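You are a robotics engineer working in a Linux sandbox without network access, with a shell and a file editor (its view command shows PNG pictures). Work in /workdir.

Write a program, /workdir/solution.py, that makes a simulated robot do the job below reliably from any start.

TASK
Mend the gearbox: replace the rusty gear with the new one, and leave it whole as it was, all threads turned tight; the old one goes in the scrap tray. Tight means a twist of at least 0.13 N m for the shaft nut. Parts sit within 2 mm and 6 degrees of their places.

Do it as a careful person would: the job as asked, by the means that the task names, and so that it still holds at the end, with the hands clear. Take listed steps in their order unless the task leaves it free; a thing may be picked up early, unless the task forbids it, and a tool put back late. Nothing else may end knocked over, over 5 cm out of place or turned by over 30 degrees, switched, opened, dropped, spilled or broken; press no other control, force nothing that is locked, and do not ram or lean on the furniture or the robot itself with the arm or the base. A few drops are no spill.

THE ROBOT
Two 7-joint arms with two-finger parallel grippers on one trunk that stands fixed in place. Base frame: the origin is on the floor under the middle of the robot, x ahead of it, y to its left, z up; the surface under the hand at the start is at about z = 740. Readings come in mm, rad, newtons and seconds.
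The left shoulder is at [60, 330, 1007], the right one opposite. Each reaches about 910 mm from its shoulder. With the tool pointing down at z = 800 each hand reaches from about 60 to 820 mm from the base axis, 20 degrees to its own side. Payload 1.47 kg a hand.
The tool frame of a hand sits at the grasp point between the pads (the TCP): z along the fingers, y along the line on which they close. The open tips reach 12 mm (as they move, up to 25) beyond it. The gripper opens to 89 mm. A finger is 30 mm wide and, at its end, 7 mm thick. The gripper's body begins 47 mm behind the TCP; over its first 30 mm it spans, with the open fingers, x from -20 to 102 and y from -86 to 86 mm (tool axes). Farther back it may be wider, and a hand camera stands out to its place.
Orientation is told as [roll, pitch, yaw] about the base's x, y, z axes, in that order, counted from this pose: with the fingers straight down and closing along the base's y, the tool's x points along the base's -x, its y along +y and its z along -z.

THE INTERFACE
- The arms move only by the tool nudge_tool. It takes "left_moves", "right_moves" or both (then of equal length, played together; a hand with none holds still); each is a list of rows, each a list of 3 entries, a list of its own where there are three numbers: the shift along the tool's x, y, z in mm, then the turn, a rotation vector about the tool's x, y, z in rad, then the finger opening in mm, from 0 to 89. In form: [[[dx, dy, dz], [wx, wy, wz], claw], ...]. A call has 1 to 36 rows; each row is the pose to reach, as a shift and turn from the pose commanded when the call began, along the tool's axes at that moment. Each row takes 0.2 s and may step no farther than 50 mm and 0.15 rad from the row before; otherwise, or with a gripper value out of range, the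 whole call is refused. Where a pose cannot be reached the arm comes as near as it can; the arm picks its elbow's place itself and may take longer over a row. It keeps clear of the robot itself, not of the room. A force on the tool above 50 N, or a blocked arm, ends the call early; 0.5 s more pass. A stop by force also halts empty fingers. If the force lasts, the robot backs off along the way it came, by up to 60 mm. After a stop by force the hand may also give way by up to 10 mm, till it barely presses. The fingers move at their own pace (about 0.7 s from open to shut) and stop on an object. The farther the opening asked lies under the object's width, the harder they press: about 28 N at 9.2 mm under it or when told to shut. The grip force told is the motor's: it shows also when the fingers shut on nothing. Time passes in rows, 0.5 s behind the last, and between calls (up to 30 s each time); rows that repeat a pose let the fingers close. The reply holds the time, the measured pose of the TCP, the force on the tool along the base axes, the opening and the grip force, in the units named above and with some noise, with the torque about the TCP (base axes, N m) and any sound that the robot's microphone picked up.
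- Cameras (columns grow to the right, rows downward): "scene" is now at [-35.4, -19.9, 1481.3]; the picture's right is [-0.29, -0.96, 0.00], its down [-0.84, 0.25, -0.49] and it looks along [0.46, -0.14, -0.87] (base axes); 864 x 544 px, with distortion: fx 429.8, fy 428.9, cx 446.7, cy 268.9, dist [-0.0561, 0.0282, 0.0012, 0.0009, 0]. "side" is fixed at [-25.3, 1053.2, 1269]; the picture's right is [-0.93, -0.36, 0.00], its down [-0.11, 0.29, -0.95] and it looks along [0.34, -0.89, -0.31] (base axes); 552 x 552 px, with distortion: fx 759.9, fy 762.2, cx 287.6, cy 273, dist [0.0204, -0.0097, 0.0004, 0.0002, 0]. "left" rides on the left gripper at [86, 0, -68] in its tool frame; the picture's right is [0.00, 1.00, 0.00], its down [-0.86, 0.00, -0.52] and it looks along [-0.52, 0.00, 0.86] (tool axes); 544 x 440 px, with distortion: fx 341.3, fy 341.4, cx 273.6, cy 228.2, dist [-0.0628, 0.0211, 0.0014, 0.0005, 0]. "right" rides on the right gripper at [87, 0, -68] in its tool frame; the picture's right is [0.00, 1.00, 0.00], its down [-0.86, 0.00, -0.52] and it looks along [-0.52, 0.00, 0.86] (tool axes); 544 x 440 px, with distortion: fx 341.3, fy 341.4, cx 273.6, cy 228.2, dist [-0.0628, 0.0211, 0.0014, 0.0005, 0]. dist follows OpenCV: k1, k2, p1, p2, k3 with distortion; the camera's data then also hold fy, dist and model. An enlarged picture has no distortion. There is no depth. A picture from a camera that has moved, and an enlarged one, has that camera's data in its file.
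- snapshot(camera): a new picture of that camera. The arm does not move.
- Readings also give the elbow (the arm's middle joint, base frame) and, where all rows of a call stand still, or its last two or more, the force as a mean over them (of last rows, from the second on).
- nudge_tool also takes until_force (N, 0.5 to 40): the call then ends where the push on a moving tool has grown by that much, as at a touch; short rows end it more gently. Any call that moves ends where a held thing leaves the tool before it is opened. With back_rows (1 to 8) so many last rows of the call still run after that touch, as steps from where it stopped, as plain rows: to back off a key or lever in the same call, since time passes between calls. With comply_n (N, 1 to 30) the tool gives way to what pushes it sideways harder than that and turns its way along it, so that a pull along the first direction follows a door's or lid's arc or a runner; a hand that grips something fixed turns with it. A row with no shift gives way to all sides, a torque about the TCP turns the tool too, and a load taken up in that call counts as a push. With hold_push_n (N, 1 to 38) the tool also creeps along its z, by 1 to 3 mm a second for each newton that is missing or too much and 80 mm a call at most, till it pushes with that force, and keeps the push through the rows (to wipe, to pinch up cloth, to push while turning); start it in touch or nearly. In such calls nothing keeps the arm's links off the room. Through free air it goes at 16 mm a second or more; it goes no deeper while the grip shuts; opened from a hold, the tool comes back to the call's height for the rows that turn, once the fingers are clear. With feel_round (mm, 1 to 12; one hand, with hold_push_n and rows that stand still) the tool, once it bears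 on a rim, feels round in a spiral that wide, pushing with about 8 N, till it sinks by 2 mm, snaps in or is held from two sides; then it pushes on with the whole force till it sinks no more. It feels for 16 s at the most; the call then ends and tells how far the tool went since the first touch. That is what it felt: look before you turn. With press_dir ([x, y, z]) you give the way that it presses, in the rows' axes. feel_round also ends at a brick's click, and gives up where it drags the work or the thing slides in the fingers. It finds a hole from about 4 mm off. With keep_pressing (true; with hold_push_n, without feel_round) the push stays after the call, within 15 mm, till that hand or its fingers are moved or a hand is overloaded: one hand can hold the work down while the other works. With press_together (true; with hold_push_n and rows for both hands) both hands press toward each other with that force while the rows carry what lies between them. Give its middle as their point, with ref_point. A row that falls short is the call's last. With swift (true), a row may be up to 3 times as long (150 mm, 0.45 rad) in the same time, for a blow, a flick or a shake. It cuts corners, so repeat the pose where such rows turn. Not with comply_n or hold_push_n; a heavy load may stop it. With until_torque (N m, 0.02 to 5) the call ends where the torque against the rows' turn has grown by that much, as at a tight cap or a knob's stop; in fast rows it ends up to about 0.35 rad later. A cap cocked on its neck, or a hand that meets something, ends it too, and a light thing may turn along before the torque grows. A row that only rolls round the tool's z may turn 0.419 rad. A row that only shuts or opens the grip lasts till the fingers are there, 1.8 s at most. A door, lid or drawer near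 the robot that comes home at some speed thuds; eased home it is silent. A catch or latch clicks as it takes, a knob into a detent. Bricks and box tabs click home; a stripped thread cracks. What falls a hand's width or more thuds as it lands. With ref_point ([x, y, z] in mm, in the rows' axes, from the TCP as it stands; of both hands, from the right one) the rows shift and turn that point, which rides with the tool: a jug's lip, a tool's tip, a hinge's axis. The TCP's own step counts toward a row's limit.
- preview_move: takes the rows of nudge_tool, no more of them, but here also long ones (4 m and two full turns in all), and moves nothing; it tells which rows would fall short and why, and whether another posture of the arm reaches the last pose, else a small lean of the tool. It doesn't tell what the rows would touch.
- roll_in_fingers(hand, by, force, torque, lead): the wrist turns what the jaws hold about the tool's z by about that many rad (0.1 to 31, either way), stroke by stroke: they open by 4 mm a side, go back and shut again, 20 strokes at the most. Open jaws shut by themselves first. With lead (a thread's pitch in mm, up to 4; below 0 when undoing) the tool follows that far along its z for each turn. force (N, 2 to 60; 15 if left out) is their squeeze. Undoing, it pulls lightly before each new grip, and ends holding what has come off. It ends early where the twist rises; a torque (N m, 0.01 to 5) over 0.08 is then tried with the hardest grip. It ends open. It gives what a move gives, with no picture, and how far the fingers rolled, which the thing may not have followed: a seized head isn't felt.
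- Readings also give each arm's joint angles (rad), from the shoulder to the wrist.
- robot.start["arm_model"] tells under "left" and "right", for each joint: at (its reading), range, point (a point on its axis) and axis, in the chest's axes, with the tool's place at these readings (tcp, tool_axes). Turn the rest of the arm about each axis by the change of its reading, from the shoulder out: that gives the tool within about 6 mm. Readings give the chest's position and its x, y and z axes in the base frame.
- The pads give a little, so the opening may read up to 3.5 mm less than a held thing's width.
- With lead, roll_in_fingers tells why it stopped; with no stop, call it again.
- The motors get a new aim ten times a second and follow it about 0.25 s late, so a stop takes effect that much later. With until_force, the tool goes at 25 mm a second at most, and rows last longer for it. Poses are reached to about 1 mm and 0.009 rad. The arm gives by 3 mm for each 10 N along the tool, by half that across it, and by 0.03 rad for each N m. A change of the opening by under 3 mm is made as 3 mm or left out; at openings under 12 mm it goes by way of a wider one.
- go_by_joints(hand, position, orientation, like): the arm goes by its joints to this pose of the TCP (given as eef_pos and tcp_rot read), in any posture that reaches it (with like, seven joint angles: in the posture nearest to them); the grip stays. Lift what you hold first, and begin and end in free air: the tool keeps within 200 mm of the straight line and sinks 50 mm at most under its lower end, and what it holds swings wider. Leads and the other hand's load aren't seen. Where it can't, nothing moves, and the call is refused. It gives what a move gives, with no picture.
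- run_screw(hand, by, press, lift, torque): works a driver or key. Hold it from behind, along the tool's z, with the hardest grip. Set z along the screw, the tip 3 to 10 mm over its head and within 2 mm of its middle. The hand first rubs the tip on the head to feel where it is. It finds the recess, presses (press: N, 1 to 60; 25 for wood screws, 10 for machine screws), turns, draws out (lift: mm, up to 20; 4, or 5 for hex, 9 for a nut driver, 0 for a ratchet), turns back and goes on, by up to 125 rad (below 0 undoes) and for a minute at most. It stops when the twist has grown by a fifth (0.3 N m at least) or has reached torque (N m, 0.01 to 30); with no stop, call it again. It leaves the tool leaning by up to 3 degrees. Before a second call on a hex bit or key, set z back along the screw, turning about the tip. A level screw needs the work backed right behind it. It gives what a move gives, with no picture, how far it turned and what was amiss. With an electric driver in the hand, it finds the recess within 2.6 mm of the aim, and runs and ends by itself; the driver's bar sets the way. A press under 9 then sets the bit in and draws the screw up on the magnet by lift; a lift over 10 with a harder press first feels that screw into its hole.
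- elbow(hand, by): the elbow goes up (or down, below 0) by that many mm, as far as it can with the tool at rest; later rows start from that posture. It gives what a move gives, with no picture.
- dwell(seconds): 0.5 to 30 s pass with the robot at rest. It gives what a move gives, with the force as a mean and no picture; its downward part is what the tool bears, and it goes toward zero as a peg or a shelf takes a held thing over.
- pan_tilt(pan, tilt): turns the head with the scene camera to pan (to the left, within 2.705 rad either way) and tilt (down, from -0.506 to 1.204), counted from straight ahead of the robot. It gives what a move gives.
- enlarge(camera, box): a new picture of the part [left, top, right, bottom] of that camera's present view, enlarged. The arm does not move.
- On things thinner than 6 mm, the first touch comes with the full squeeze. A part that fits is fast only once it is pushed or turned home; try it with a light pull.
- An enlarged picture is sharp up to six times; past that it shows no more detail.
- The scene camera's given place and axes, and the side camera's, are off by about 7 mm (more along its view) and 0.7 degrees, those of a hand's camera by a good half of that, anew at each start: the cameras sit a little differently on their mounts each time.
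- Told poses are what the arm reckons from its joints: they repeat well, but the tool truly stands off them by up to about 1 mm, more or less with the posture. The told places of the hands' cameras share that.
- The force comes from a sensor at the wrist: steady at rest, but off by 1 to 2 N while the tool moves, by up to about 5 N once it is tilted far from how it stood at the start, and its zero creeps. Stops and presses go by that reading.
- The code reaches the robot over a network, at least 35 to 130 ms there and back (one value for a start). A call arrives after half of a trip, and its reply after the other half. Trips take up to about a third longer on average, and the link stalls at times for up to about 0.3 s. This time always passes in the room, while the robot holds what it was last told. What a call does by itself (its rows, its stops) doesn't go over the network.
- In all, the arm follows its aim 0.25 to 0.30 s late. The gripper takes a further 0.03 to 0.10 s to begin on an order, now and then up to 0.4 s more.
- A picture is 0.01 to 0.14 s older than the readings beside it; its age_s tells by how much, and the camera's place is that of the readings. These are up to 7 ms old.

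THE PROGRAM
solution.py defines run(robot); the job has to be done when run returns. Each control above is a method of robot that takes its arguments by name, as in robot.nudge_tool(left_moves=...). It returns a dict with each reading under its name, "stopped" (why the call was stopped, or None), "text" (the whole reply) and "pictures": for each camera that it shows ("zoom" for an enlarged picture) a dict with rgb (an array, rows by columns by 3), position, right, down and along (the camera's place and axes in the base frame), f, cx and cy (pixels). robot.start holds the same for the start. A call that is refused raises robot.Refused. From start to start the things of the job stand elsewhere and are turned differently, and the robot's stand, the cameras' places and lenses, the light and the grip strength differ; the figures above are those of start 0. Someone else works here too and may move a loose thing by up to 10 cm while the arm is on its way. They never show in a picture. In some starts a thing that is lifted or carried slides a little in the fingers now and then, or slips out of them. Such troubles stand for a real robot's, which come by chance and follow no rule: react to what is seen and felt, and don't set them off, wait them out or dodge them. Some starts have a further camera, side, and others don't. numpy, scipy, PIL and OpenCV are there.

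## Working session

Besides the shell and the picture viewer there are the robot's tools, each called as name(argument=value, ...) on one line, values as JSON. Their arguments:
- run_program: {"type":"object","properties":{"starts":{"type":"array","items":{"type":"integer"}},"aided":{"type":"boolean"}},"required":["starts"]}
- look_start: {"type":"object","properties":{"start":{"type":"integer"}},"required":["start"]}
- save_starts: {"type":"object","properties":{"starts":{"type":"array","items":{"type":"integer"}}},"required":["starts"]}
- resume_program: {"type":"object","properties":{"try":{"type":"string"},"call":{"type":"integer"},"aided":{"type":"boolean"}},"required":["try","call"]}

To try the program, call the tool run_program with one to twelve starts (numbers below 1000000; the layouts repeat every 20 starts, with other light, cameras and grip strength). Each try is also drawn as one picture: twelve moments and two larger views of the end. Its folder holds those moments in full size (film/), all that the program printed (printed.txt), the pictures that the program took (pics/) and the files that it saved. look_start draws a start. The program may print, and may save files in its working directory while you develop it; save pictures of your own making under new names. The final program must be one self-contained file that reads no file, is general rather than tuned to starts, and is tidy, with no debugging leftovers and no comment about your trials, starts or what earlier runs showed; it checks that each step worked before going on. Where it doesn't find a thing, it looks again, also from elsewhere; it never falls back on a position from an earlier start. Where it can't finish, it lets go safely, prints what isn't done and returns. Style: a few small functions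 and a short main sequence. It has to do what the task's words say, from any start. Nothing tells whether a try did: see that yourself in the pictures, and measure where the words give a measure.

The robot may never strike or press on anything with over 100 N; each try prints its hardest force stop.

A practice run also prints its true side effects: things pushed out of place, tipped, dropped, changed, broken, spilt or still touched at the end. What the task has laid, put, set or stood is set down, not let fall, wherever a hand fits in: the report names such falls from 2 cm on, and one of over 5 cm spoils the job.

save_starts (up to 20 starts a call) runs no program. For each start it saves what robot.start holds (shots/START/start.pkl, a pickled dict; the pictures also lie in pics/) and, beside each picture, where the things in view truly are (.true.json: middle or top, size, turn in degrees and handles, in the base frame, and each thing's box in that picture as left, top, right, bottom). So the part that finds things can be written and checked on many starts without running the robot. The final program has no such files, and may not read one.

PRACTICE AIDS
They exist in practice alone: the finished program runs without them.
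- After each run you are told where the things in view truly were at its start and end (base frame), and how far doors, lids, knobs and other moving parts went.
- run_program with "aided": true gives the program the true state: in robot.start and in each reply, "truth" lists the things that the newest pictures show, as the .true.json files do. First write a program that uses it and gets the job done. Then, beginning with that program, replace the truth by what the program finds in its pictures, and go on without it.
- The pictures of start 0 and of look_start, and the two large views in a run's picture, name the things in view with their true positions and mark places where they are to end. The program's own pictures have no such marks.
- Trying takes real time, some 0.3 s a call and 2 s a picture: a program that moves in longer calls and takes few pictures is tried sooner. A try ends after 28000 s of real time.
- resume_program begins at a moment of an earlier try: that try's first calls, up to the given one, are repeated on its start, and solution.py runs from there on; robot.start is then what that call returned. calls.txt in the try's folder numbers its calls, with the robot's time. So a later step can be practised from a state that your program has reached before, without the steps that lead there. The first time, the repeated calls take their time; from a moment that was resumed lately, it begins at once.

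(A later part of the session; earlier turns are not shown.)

run_program(starts=[50404,61505,72606,83707,94808,105909,217010,328111,439212,540313,651414,762515])

```text
start 50404: the program ran to its end; ended at 515 s after 298 calls; force stops 0; side effects: none; picture: runs/032_start50404/film.png
truly, at the start (base frame, mm): new gear middle [430.0, 295.0, 767.0], turned -90.0 degrees; blue-ringed gear middle [465.0, -81.0, 799.0], turned -90.0 degrees; yellow-ringed gear middle [465.0, -81.0, 812.0], turned -90.0 degrees; red-ringed gear middle [465.0, -81.0, 825.0], turned -90.0 degrees; bridge plate middle [465.0, -60.0, 836.0], turned -90.0 degrees; shaft nut middle [465.0, -81.0, 848.0], turned -90.0 degrees; rusty gear middle [465.0, -81.0, 786.0], turned -90.0 degrees; scrap tray top [377.0, -369.0, 744.0], turned -93.0 degrees; spare gear board middle [390.0, 215.0, 753.0], turned -90.0 degrees; scrap tray middle [377.0, -369.0, 757.0], turned -93.0 degrees; gearbox case middle [465.0, -60.0, 796.0], turned -90.0 degrees; yellow wiping cloth middle [594.0, 241.0, 756.0], its own corners [[554.0, 280.0, 741.0], [639.0, 248.0, 741.0], [536.0, 184.0, 767.0], [487.0, 280.0, 740.0]], 32% lying open
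truly, at the end (base frame, mm): new gear middle [465.0, -81.0, 786.0], turned -90.0 degrees; blue-ringed gear middle [465.0, -81.0, 799.0], turned -90.0 degrees; yellow-ringed gear middle [465.0, -81.0, 812.0], turned -91.0 degrees; red-ringed gear middle [465.0, -81.0, 825.0], turned -91.0 degrees; bridge plate middle [465.0, -60.0, 836.0], turned -91.0 degrees; shaft nut middle [465.0, -81.0, 848.0], turned -116.0 degrees; rusty gear middle [378.0, -369.0, 750.0], turned -143.0 degrees; scrap tray top [377.0, -369.0, 744.0], turned -93.0 degrees; scrap tray middle [377.0, -369.0, 757.0], turned -93.0 degrees
Setback: the shaft nut has left the fingers
The nut is on its seat, tightened to 0.29 N m.

start 61505: the program ran to its end; ended at 439 s after 241 calls; force stops 0; side effects: none; picture: runs/032_start61505/film.png
truly, at the start (base frame, mm): new gear middle [395.0, 452.0, 766.0], turned -90.0 degrees; blue-ringed gear middle [465.0, 69.0, 799.0], turned -90.0 degrees; yellow-ringed gear middle [465.0, 69.0, 812.0], turned -90.0 degrees; red-ringed gear middle [465.0, 69.0, 825.0], turned -90.0 degrees; bridge plate middle [465.0, 90.0, 836.0], turned -90.0 degrees; shaft nut middle [465.0, 69.0, 848.0], turned -90.0 degrees; rusty gear middle [465.0, 69.0, 786.0], turned -90.0 degrees; scrap tray top [373.0, -216.0, 744.0], turned -72.0 degrees; spare gear board middle [355.0, 372.0, 752.0], turned -90.0 degrees; gearbox case middle [465.0, 90.0, 796.0], turned -90.0 degrees; scrap tray middle [373.0, -216.0, 757.0], turned -72.0 degrees; yellow wiping cloth middle [594.0, 391.0, 756.0], its own corners [[553.0, 428.0, 741.0], [639.0, 398.0, 741.0], [536.0, 336.0, 766.0], [487.0, 430.0, 742.0]], 32% lying open
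truly, at the end (base frame, mm): new gear middle [465.0, 69.0, 786.0], turned -90.0 degrees; blue-ringed gear middle [465.0, 69.0, 799.0], turned -90.0 degrees; yellow-ringed gear middle [465.0, 69.0, 812.0], turned -90.0 degrees; red-ringed gear middle [465.0, 69.0, 825.0], turned -90.0 degrees; bridge plate middle [465.0, 90.0, 836.0], turned -90.0 degrees; shaft nut middle [465.0, 69.0, 848.0], turned 122.0 degrees; rusty gear middle [374.0, -219.0, 750.0], turned -27.0 degrees; scrap tray top [373.0, -216.0, 744.0], turned -72.0 degrees; spare gear board middle [355.0, 372.0, 752.0], turned -90.0 degrees
The nut is on its seat, tightened to 0.28 N m.

start 72606: the program ran to its end; ended at 445 s after 242 calls; force stops 0; side effects: none; picture: runs/032_start72606/film.png
truly, at the start (base frame, mm): new gear middle [420.0, 384.0, 766.0], turned -89.0 degrees; blue-ringed gear middle [465.0, 19.0, 799.0], turned -90.0 degrees; yellow-ringed gear middle [465.0, 19.0, 812.0], turned -90.0 degrees; red-ringed gear middle [465.0, 19.0, 825.0], turned -90.0 degrees; bridge plate middle [465.0, 40.0, 836.0], turned -90.0 degrees; shaft nut middle [465.0, 19.0, 848.0], turned -90.0 degrees; rusty gear middle [465.0, 19.0, 786.0], turned -90.0 degrees; scrap tray top [364.0, -238.0, 744.0], turned -111.0 degrees; scrap tray middle [364.0, -238.0, 757.0], turned -111.0 degrees; spare gear board middle [381.0, 304.0, 752.0], turned -89.0 degrees; gearbox case middle [465.0, 40.0, 796.0], turned -90.0 degrees; yellow wiping cloth middle [594.0, 341.0, 756.0], its own corners [[553.0, 378.0, 741.0], [639.0, 348.0, 741.0], [536.0, 286.0, 766.0], [487.0, 380.0, 742.0]], 32% lying open
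truly, at the end (base frame, mm): new gear middle [465.0, 19.0, 786.0], turned -90.0 degrees; blue-ringed gear middle [465.0, 19.0, 799.0], turned -91.0 degrees; yellow-ringed gear middle [465.0, 19.0, 812.0], turned -91.0 degrees; red-ringed gear middle [465.0, 19.0, 825.0], turned -91.0 degrees; bridge plate middle [465.0, 40.0, 836.0], turned -91.0 degrees; shaft nut middle [465.0, 19.0, 848.0], turned 118.0 degrees; rusty gear middle [365.0, -239.0, 750.0], turned -67.0 degrees; scrap tray top [364.0, -238.0, 744.0], turned -111.0 degrees; spare gear board middle [381.0, 304.0, 752.0], turned -89.0 degrees; scrap tray middle [364.0, -238.0, 757.0], turned -111.0 degrees
The nut is on its seat, tightened to 0.24 N m.

start 83707: the program ran to its end; ended at 487 s after 276 calls; force stops 0; side effects: none; picture: runs/032_start83707/film.png
truly, at the start (base frame, mm): new gear middle [599.0, 329.0, 766.0], turned -90.0 degrees; blue-ringed gear middle [665.0, -81.0, 799.0], turned -90.0 degrees; yellow-ringed gear middle [665.0, -81.0, 812.0], turned -90.0 degrees; red-ringed gear middle [665.0, -81.0, 825.0], turned -90.0 degrees; bridge plate middle [665.0, -60.0, 836.0], turned -90.0 degrees; shaft nut middle [665.0, -81.0, 848.0], turned -90.0 degrees; rusty gear middle [665.0, -81.0, 786.0], turned -90.0 degrees; scrap tray top [555.0, -332.0, 744.0], turned -74.0 degrees; scrap tray middle [555.0, -332.0, 757.0], turned -74.0 degrees; spare gear board middle [559.0, 249.0, 752.0], turned -90.0 degrees
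truly, at the end (base frame, mm): new gear middle [665.0, -81.0, 786.0], turned -90.0 degrees; blue-ringed gear middle [665.0, -81.0, 799.0], turned -90.0 degrees; yellow-ringed gear middle [665.0, -81.0, 812.0], turned -90.0 degrees; red-ringed gear middle [665.0, -81.0, 825.0], turned -91.0 degrees; bridge plate middle [665.0, -60.0, 836.0], turned -90.0 degrees; shaft nut middle [665.0, -81.0, 848.0], turned 119.0 degrees; rusty gear middle [556.0, -331.0, 750.0], turned -119.0 degrees; scrap tray top [555.0, -332.0, 744.0], turned -74.0 degrees
The nut is on its seat, tightened to 0.24 N m.

start 94808: the program ran to its end; ended at 450 s after 262 calls; force stops 0; side effects: none; picture: runs/032_start94808/film.png
truly, at the start (base frame, mm): new gear middle [367.0, 360.0, 766.0], turned -92.0 degrees; blue-ringed gear middle [415.0, -31.0, 799.0], turned -90.0 degrees; yellow-ringed gear middle [415.0, -31.0, 812.0], turned -90.0 degrees; red-ringed gear middle [415.0, -31.0, 825.0], turned -90.0 degrees; bridge plate middle [415.0, -10.0, 836.0], turned -90.0 degrees; shaft nut middle [415.0, -31.0, 848.0], turned -90.0 degrees; rusty gear middle [415.0, -31.0, 786.0], turned -90.0 degrees; scrap tray top [313.0, -257.0, 744.0], turned -126.0 degrees; gearbox case middle [415.0, -10.0, 796.0], turned -90.0 degrees; scrap tray middle [313.0, -257.0, 757.0], turned -126.0 degrees; yellow wiping cloth middle [544.0, 291.0, 756.0], its own corners [[503.0, 328.0, 741.0], [589.0, 298.0, 741.0], [486.0, 236.0, 766.0], [437.0, 330.0, 742.0]], 32% lying open; spare gear board middle [324.0, 282.0, 752.0], turned -92.0 degrees; gearbox leaflet middle [693.0, 5.0, 873.0], turned -91.0 degrees; cloth tote middle [650.0, -385.0, 786.0], turned -90.0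 degrees; red wiping cloth middle [724.0, 292.0, 761.0], its own corners [[807.0, 362.0, 741.0], [706.0, 321.0, 741.0], [646.0, 265.0, 741.0], [770.0, 302.0, 744.0]], 19% lying open
truly, at the end (base frame, mm): new gear middle [415.0, -31.0, 786.0], turned -90.0 degrees; blue-ringed gear middle [415.0, -31.0, 799.0], turned -91.0 degrees; yellow-ringed gear middle [415.0, -31.0, 812.0], turned -91.0 degrees; red-ringed gear middle [415.0, -31.0, 825.0], turned -90.0 degrees; bridge plate middle [416.0, -10.0, 836.0], turned -90.0 degrees; shaft nut middle [415.0, -31.0, 848.0], turned 112.0 degrees; rusty gear middle [315.0, -258.0, 750.0], turned -81.0 degrees; scrap tray top [313.0, -257.0, 744.0], turned -126.0 degrees; spare gear board middle [324.0, 282.0, 752.0], turned -92.0 degrees; white wiping cloth middle [528.0, 521.0, 763.0], its own corners [[542.0, 431.0, 741.0], [553.0, 515.0, 741.0], [535.0, 605.0, 741.0], [524.0, 448.0, 749.0]], 18% lying open; scrap tray middle [313.0, -257.0, 757.0], turned -126.0 degrees
Setback: the bridge plate has left the fingers
Setback: the red-ringed gear has left the fingers
The nut is on its seat, tightened to 0.24 N m.

start 105909: the program ran to its end; ended at 468 s after 280 calls; force stops 0; side effects: none; picture: runs/032_start105909/film.png
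truly, at the start (base frame, mm): new gear middle [403.0, 289.0, 766.0], turned -84.0 degrees; blue-ringed gear middle [465.0, -81.0, 799.0], turned -90.0 degrees; yellow-ringed gear middle [465.0, -81.0, 812.0], turned -90.0 degrees; red-ringed gear middle [465.0, -81.0, 825.0], turned -90.0 degrees; bridge plate middle [465.0, -60.0, 836.0], turned -90.0 degrees; shaft nut middle [465.0, -81.0, 848.0], turned -90.0 degrees; rusty gear middle [465.0, -81.0, 786.0], turned -90.0 degrees; scrap tray top [346.0, -311.0, 744.0], turned -94.0 degrees; gearbox case middle [465.0, -60.0, 796.0], turned -90.0 degrees; scrap tray middle [346.0, -311.0, 757.0], turned -94.0 degrees; spare gear board middle [372.0, 206.0, 752.0], turned -84.0 degrees; yellow wiping cloth middle [594.0, 241.0, 756.0], its own corners [[554.0, 278.0, 741.0], [640.0, 248.0, 741.0], [536.0, 186.0, 766.0], [487.0, 280.0, 742.0]], 32% lying open
truly, at the end (base frame, mm): new gear middle [465.0, -81.0, 786.0], turned -91.0 degrees; blue-ringed gear middle [465.0, -81.0, 799.0], turned -90.0 degrees; yellow-ringed gear middle [465.0, -81.0, 812.0], turned -91.0 degrees; red-ringed gear middle [465.0, -81.0, 825.0], turned -91.0 degrees; bridge plate middle [465.0, -61.0, 836.0], turned -91.0 degrees; shaft nut middle [465.0, -81.0, 848.0], turned 127.0 degrees; rusty gear middle [345.0, -310.0, 750.0], turned -139.0 degrees; scrap tray top [346.0, -311.0, 744.0], turned -94.0 degrees; scrap tray middle [346.0, -311.0, 757.0], turned -94.0 degrees
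The nut is on its seat, tightened to 0.27 N m.

start 217010: the program ran to its end; ended at 494 s after 278 calls; force stops 0; side effects: none; picture: runs/032_start217010/film.png
truly, at the start (base frame, mm): new gear middle [365.0, 276.0, 766.0], turned -89.0 degrees; blue-ringed gear middle [415.0, -131.0, 799.0], turned -90.0 degrees; yellow-ringed gear middle [415.0, -131.0, 812.0], turned -90.0 degrees; red-ringed gear middle [415.0, -131.0, 825.0], turned -90.0 degrees; bridge plate middle [415.0, -110.0, 836.0], turned -90.0 degrees; shaft nut middle [415.0, -131.0, 848.0], turned -90.0 degrees; rusty gear middle [415.0, -131.0, 786.0], turned -90.0 degrees; scrap tray top [311.0, -380.0, 744.0], turned -92.0 degrees; gearbox case middle [415.0, -110.0, 796.0], turned -90.0 degrees; gearbox leaflet middle [683.0, -84.0, 873.0], turned -91.0 degrees; yellow wiping cloth middle [544.0, 191.0, 756.0], its own corners [[503.0, 228.0, 741.0], [589.0, 198.0, 741.0], [486.0, 136.0, 766.0], [437.0, 230.0, 742.0]], 32% lying open; spare gear board middle [326.0, 195.0, 752.0], turned -89.0 degrees; red wiping cloth middle [724.0, 192.0, 761.0], its own corners [[807.0, 262.0, 741.0], [706.0, 221.0, 741.0], [646.0, 165.0, 741.0], [770.0, 202.0, 744.0]], 19% lying open; scrap tray middle [311.0, -380.0, 757.0], turned -92.0 degrees
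truly, at the end (base frame, mm): new gear middle [415.0, -131.0, 786.0], turned -90.0 degrees; blue-ringed gear middle [415.0, -131.0, 799.0], turned -90.0 degrees; yellow-ringed gear middle [415.0, -131.0, 812.0], turned -90.0 degrees; red-ringed gear middle [415.0, -131.0, 825.0], turned -90.0 degrees; bridge plate middle [416.0, -110.0, 836.0], turned -90.0 degrees; shaft nut middle [415.0, -131.0, 848.0], turned 126.0 degrees; rusty gear middle [311.0, -379.0, 750.0], turned -138.0 degrees; scrap tray top [311.0, -380.0, 744.0], turned -92.0 degrees; scrap tray middle [311.0, -380.0, 757.0], turned -92.0 degrees; white wiping cloth middle [528.0, 421.0, 763.0], its own corners [[542.0, 331.0, 741.0], [554.0, 415.0, 741.0], [535.0, 505.0, 741.0], [524.0, 348.0, 749.0]], 18% lying open
The nut is on its seat, tightened to 0.24 N m.

start 328111: the program ran to its end; ended at 428 s after 242 calls; force stops 0; side effects: none; picture: runs/032_start328111/film.png
truly, at the start (base frame, mm): new gear middle [357.0, 251.0, 766.0], turned -92.0 degrees; blue-ringed gear middle [415.0, -131.0, 799.0], turned -90.0 degrees; yellow-ringed gear middle [415.0, -131.0, 812.0], turned -90.0 degrees; red-ringed gear middle [415.0, -131.0, 825.0], turned -90.0 degrees; bridge plate middle [415.0, -110.0, 836.0], turned -90.0 degrees; shaft nut middle [415.0, -131.0, 848.0], turned -90.0 degrees; rusty gear middle [415.0, -131.0, 786.0], turned -90.0 degrees; scrap tray top [334.0, -364.0, 744.0], turned -64.0 degrees; gearbox case middle [415.0, -110.0, 796.0], turned -90.0 degrees; spare gear board middle [314.0, 173.0, 752.0], turned -92.0 degrees; scrap tray middle [334.0, -364.0, 757.0], turned -64.0 degrees; yellow wiping cloth middle [544.0, 191.0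, 756.0], its own corners [[503.0, 228.0, 741.0], [589.0, 198.0, 741.0], [486.0, 136.0, 766.0], [437.0, 230.0, 742.0]], 32% lying open; gearbox leaflet middle [680.0, -98.0, 873.0], turned -90.0 degrees
truly, at the end (base frame, mm): new gear middle [415.0, -131.0, 786.0], turned -90.0 degrees; blue-ringed gear middle [415.0, -131.0, 799.0], turned -90.0 degrees; yellow-ringed gear middle [415.0, -131.0, 812.0], turned -91.0 degrees; red-ringed gear middle [415.0, -131.0, 825.0], turned -91.0 degrees; bridge plate middle [415.0, -109.0, 836.0], turned -91.0 degrees; shaft nut middle [415.0, -131.0, 848.0], turned 125.0 degrees; rusty gear middle [336.0, -363.0, 750.0], turned -109.0 degrees; scrap tray top [334.0, -364.0, 744.0], turned -64.0 degrees; scrap tray middle [334.0, -364.0, 757.0], turned -64.0 degrees; white wiping cloth middle [528.0, 421.0, 763.0], its own corners [[542.0, 331.0, 741.0], [554.0, 415.0, 741.0], [535.0, 505.0, 741.0], [524.0, 348.0, 749.0]], 18% lying open
The nut is on its seat, tightened to 0.25 N m.

start 439212: the program ran to its end; ended at 490 s after 281 calls; force stops 0; side effects: none; picture: runs/032_start439212/film.png
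truly, at the start (base frame, mm): new gear middle [405.0, 288.0, 766.0], turned -90.0 degrees; blue-ringed gear middle [465.0, -81.0, 799.0], turned -90.0 degrees; yellow-ringed gear middle [465.0, -81.0, 812.0], turned -90.0 degrees; red-ringed gear middle [465.0, -81.0, 825.0], turned -90.0 degrees; bridge plate middle [465.0, -60.0, 836.0], turned -90.0 degrees; shaft nut middle [465.0, -81.0, 848.0], turned -90.0 degrees; rusty gear middle [465.0, -81.0, 786.0], turned -90.0 degrees; scrap tray top [405.0, -335.0, 744.0], turned -77.0 degrees; spare gear board middle [365.0, 208.0, 752.0], turned -90.0 degrees; yellow wiping cloth middle [594.0, 241.0, 756.0], its own corners [[553.0, 278.0, 741.0], [639.0, 248.0, 741.0], [536.0, 186.0, 766.0], [487.0, 280.0, 742.0]], 32% lying open; scrap tray middle [405.0, -335.0, 757.0], turned -77.0 degrees; gearbox case middle [465.0, -60.0, 796.0], turned -90.0 degrees; gearbox leaflet middle [725.0, -50.0, 873.0], turned -90.0 degrees; white wiping cloth middle [578.0, 471.0, 763.0], its own corners [[592.0, 381.0, 741.0], [603.0, 465.0, 741.0], [585.0, 555.0, 741.0], [574.0, 398.0, 749.0]], 18% lying open
truly, at the end (base frame, mm): new gear middle [465.0, -81.0, 786.0], turned -90.0 degrees; blue-ringed gear middle [465.0, -81.0, 799.0], turned -90.0 degrees; yellow-ringed gear middle [465.0, -81.0, 812.0], turned -90.0 degrees; red-ringed gear middle [465.0, -81.0, 825.0], turned -91.0 degrees; bridge plate middle [465.0, -60.0, 836.0], turned -91.0 degrees; shaft nut middle [465.0, -81.0, 848.0], turned 124.0 degrees; rusty gear middle [405.0, -333.0, 750.0], turned -122.0 degrees; scrap tray top [405.0, -335.0, 744.0], turned -77.0 degrees; scrap tray middle [405.0, -335.0, 757.0], turned -77.0 degrees
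The nut is on its seat, tightened to 0.26 N m.

start 540313: the program ran to its end; ended at 456 s after 259 calls; force stops 0; side effects: none; picture: runs/032_start540313/film.png
truly, at the start (base frame, mm): new gear middle [365.0, 345.0, 766.0], turned -86.0 degrees; blue-ringed gear middle [415.0, -31.0, 799.0], turned -90.0 degrees; yellow-ringed gear middle [415.0, -31.0, 812.0], turned -90.0 degrees; red-ringed gear middle [415.0, -31.0, 825.0], turned -90.0 degrees; bridge plate middle [415.0, -10.0, 836.0], turned -90.0 degrees; shaft nut middle [415.0, -31.0, 848.0], turned -90.0 degrees; rusty gear middle [415.0, -31.0, 786.0], turned -90.0 degrees; scrap tray top [329.0, -249.0, 744.0], turned -115.0 degrees; scrap tray middle [329.0, -249.0, 757.0], turned -115.0 degrees; gearbox case middle [415.0, -10.0, 796.0], turned -90.0 degrees; spare gear board middle [331.0, 263.0, 752.0], turned -86.0 degrees; yellow wiping cloth middle [544.0, 291.0, 756.0], its own corners [[503.0, 328.0, 741.0], [589.0, 298.0, 741.0], [486.0, 236.0, 766.0], [437.0, 330.0, 742.0]], 32% lying open; gearbox leaflet middle [690.0, 9.0, 873.0], turned -88.0 degrees; cloth tote middle [650.0, -385.0, 786.0], turned -90.0 degrees; red wiping cloth middle [724.0, 292.0, 761.0], its own corners [[807.0, 362.0, 741.0], [706.0, 321.0, 741.0], [646.0, 265.0, 741.0], [770.0, 302.0, 744.0]], 19% lying open
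truly, at the end (base frame, mm): new gear middle [415.0, -31.0, 786.0], turned -90.0 degrees; blue-ringed gear middle [415.0, -31.0, 799.0], turned -90.0 degrees; yellow-ringed gear middle [415.0, -31.0, 812.0], turned -90.0 degrees; red-ringed gear middle [415.0, -31.0, 825.0], turned -90.0 degrees; bridge plate middle [415.0, -10.0, 836.0], turned -91.0 degrees; shaft nut middle [415.0, -31.0, 848.0], turned 109.0 degrees; rusty gear middle [330.0, -251.0, 750.0], turned -70.0 degrees; scrap tray top [329.0, -249.0, 744.0], turned -115.0 degrees; white wiping cloth middle [528.0, 521.0, 763.0], its own corners [[542.0, 431.0, 741.0], [553.0, 515.0, 741.0], [535.0, 605.0, 741.0], [524.0, 448.0, 749.0]], 18% lying open; spare gear board middle [331.0, 263.0, 752.0], turned -86.0 degrees; scrap tray middle [329.0, -249.0, 757.0], turned -115.0 degrees
Setback: the fingers did not get round the blue-ringed gear
The nut is on its seat, tightened to 0.26 N m.

start 651414: the program ran to its end; ended at 509 s after 303 calls; force stops 0; side effects: none; picture: runs/032_start651414/film.png
truly, at the start (base frame, mm): new gear middle [413.0, 543.0, 766.0], turned -86.0 degrees; blue-ringed gear middle [465.0, 119.0, 799.0], turned -90.0 degrees; yellow-ringed gear middle [465.0, 119.0, 812.0], turned -90.0 degrees; red-ringed gear middle [465.0, 119.0, 825.0], turned -90.0 degrees; bridge plate middle [465.0, 140.0, 836.0], turned -90.0 degrees; shaft nut middle [465.0, 119.0, 848.0], turned -90.0 degrees; rusty gear middle [465.0, 119.0, 786.0], turned -90.0 degrees; scrap tray top [378.0, -176.0, 744.0], turned -85.0 degrees; gearbox case middle [465.0, 140.0, 796.0], turned -90.0 degrees; gearbox leaflet middle [737.0, 164.0, 873.0], turned -89.0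 degrees; scrap tray middle [378.0, -176.0, 757.0], turned -85.0 degrees; cloth tote middle [700.0, -235.0, 786.0], turned -90.0 degrees; spare gear board middle [379.0, 460.0, 752.0], turned -86.0 degrees
truly, at the end (base frame, mm): new gear middle [465.0, 119.0, 786.0], turned -90.0 degrees; blue-ringed gear middle [465.0, 119.0, 799.0], turned -90.0 degrees; yellow-ringed gear middle [465.0, 119.0, 812.0], turned -90.0 degrees; red-ringed gear middle [465.0, 119.0, 825.0], turned -78.0 degrees; bridge plate middle [465.0, 140.0, 836.0], turned -91.0 degrees; shaft nut middle [465.0, 119.0, 848.0], turned 128.0 degrees; rusty gear middle [377.0, -177.0, 750.0], turned -105.0 degrees; scrap tray top [378.0, -176.0, 744.0], turned -85.0 degrees; spare gear board middle [379.0, 460.0, 752.0], turned -86.0 degrees
Setback: the shaft nut has left the fingers
Setback: the rusty gear has left the fingers
Setback: the fingers did not close on the red-ringed gear
The nut is on its seat, tightened to 0.24 N m.

start 762515: the program ran to its end; ended at 427 s after 244 calls; force stops 0; side effects: none; picture: runs/032_start762515/film.png
truly, at the start (base frame, mm): new gear middle [360.0, 128.0, 766.0], turned -89.0 degrees; blue-ringed gear middle [415.0, -231.0, 799.0], turned -90.0 degrees; yellow-ringed gear middle [415.0, -231.0, 812.0], turned -90.0 degrees; red-ringed gear middle [415.0, -231.0, 825.0], turned -90.0 degrees; bridge plate middle [415.0, -210.0, 836.0], turned -90.0 degrees; shaft nut middle [415.0, -231.0, 848.0], turned -90.0 degrees; rusty gear middle [415.0, -231.0, 786.0], turned -90.0 degrees; scrap tray top [349.0, -509.0, 744.0], turned -75.0 degrees; spare gear board middle [320.0, 47.0, 752.0], turned -89.0 degrees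; scrap tray middle [349.0, -509.0, 757.0], turned -75.0 degrees; gearbox case middle [415.0, -210.0, 796.0], turned -90.0 degrees; yellow wiping cloth middle [544.0, 91.0, 756.0], its own corners [[504.0, 128.0, 741.0], [590.0, 98.0, 741.0], [486.0, 36.0, 766.0], [437.0, 130.0, 742.0]], 32% lying open; gearbox leaflet middle [709.0, -181.0, 873.0], turned -90.0 degrees; cloth tote middle [650.0, -585.0, 786.0], turned -90.0 degrees
truly, at the end (base frame, mm): new gear middle [415.0, -231.0, 786.0], turned -90.0 degrees; blue-ringed gear middle [415.0, -231.0, 799.0], turned -90.0 degrees; yellow-ringed gear middle [415.0, -231.0, 812.0], turned -90.0 degrees; red-ringed gear middle [415.0, -231.0, 825.0], turned -90.0 degrees; bridge plate middle [416.0, -210.0, 836.0], turned -90.0 degrees; shaft nut middle [415.0, -231.0, 848.0], turned 109.0 degrees; rusty gear middle [350.0, -507.0, 750.0], turned -116.0 degrees; scrap tray top [349.0, -509.0, 744.0], turned -75.0 degrees; scrap tray middle [349.0, -509.0, 757.0], turned -75.0 degrees
The nut is on its seat, tightened to 0.25 N m.
```

```bash
cd /workdir && cmp solution.py runs/032_start762515/solution.py && cmp solution.py runs/031_start312/solution.py && echo same; cat runs/03[12]_*/printed.txt | sed -E 's/the (shaft nut|bridge plate|[a-z-]+ gear)/PART/' | sort | uniq -c; grep -l "left the fingers" runs/03[12]_*/printed.txt | wc -l
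```

```text
same
      8 Setback: PART has left the fingers
      1 Setback: the fingers did not close on PART
      2 Setback: the fingers did not get round PART
      5 The nut is on its seat, tightened to 0.24 N m.
      5 The nut is on its seat, tightened to 0.25 N m.
      6 The nut is on its seat, tightened to 0.26 N m.
      5 The nut is on its seat, tightened to 0.27 N m.
      2 The nut is on its seat, tightened to 0.28 N m.
      1 The nut is on its seat, tightened to 0.29 N m.
5
```

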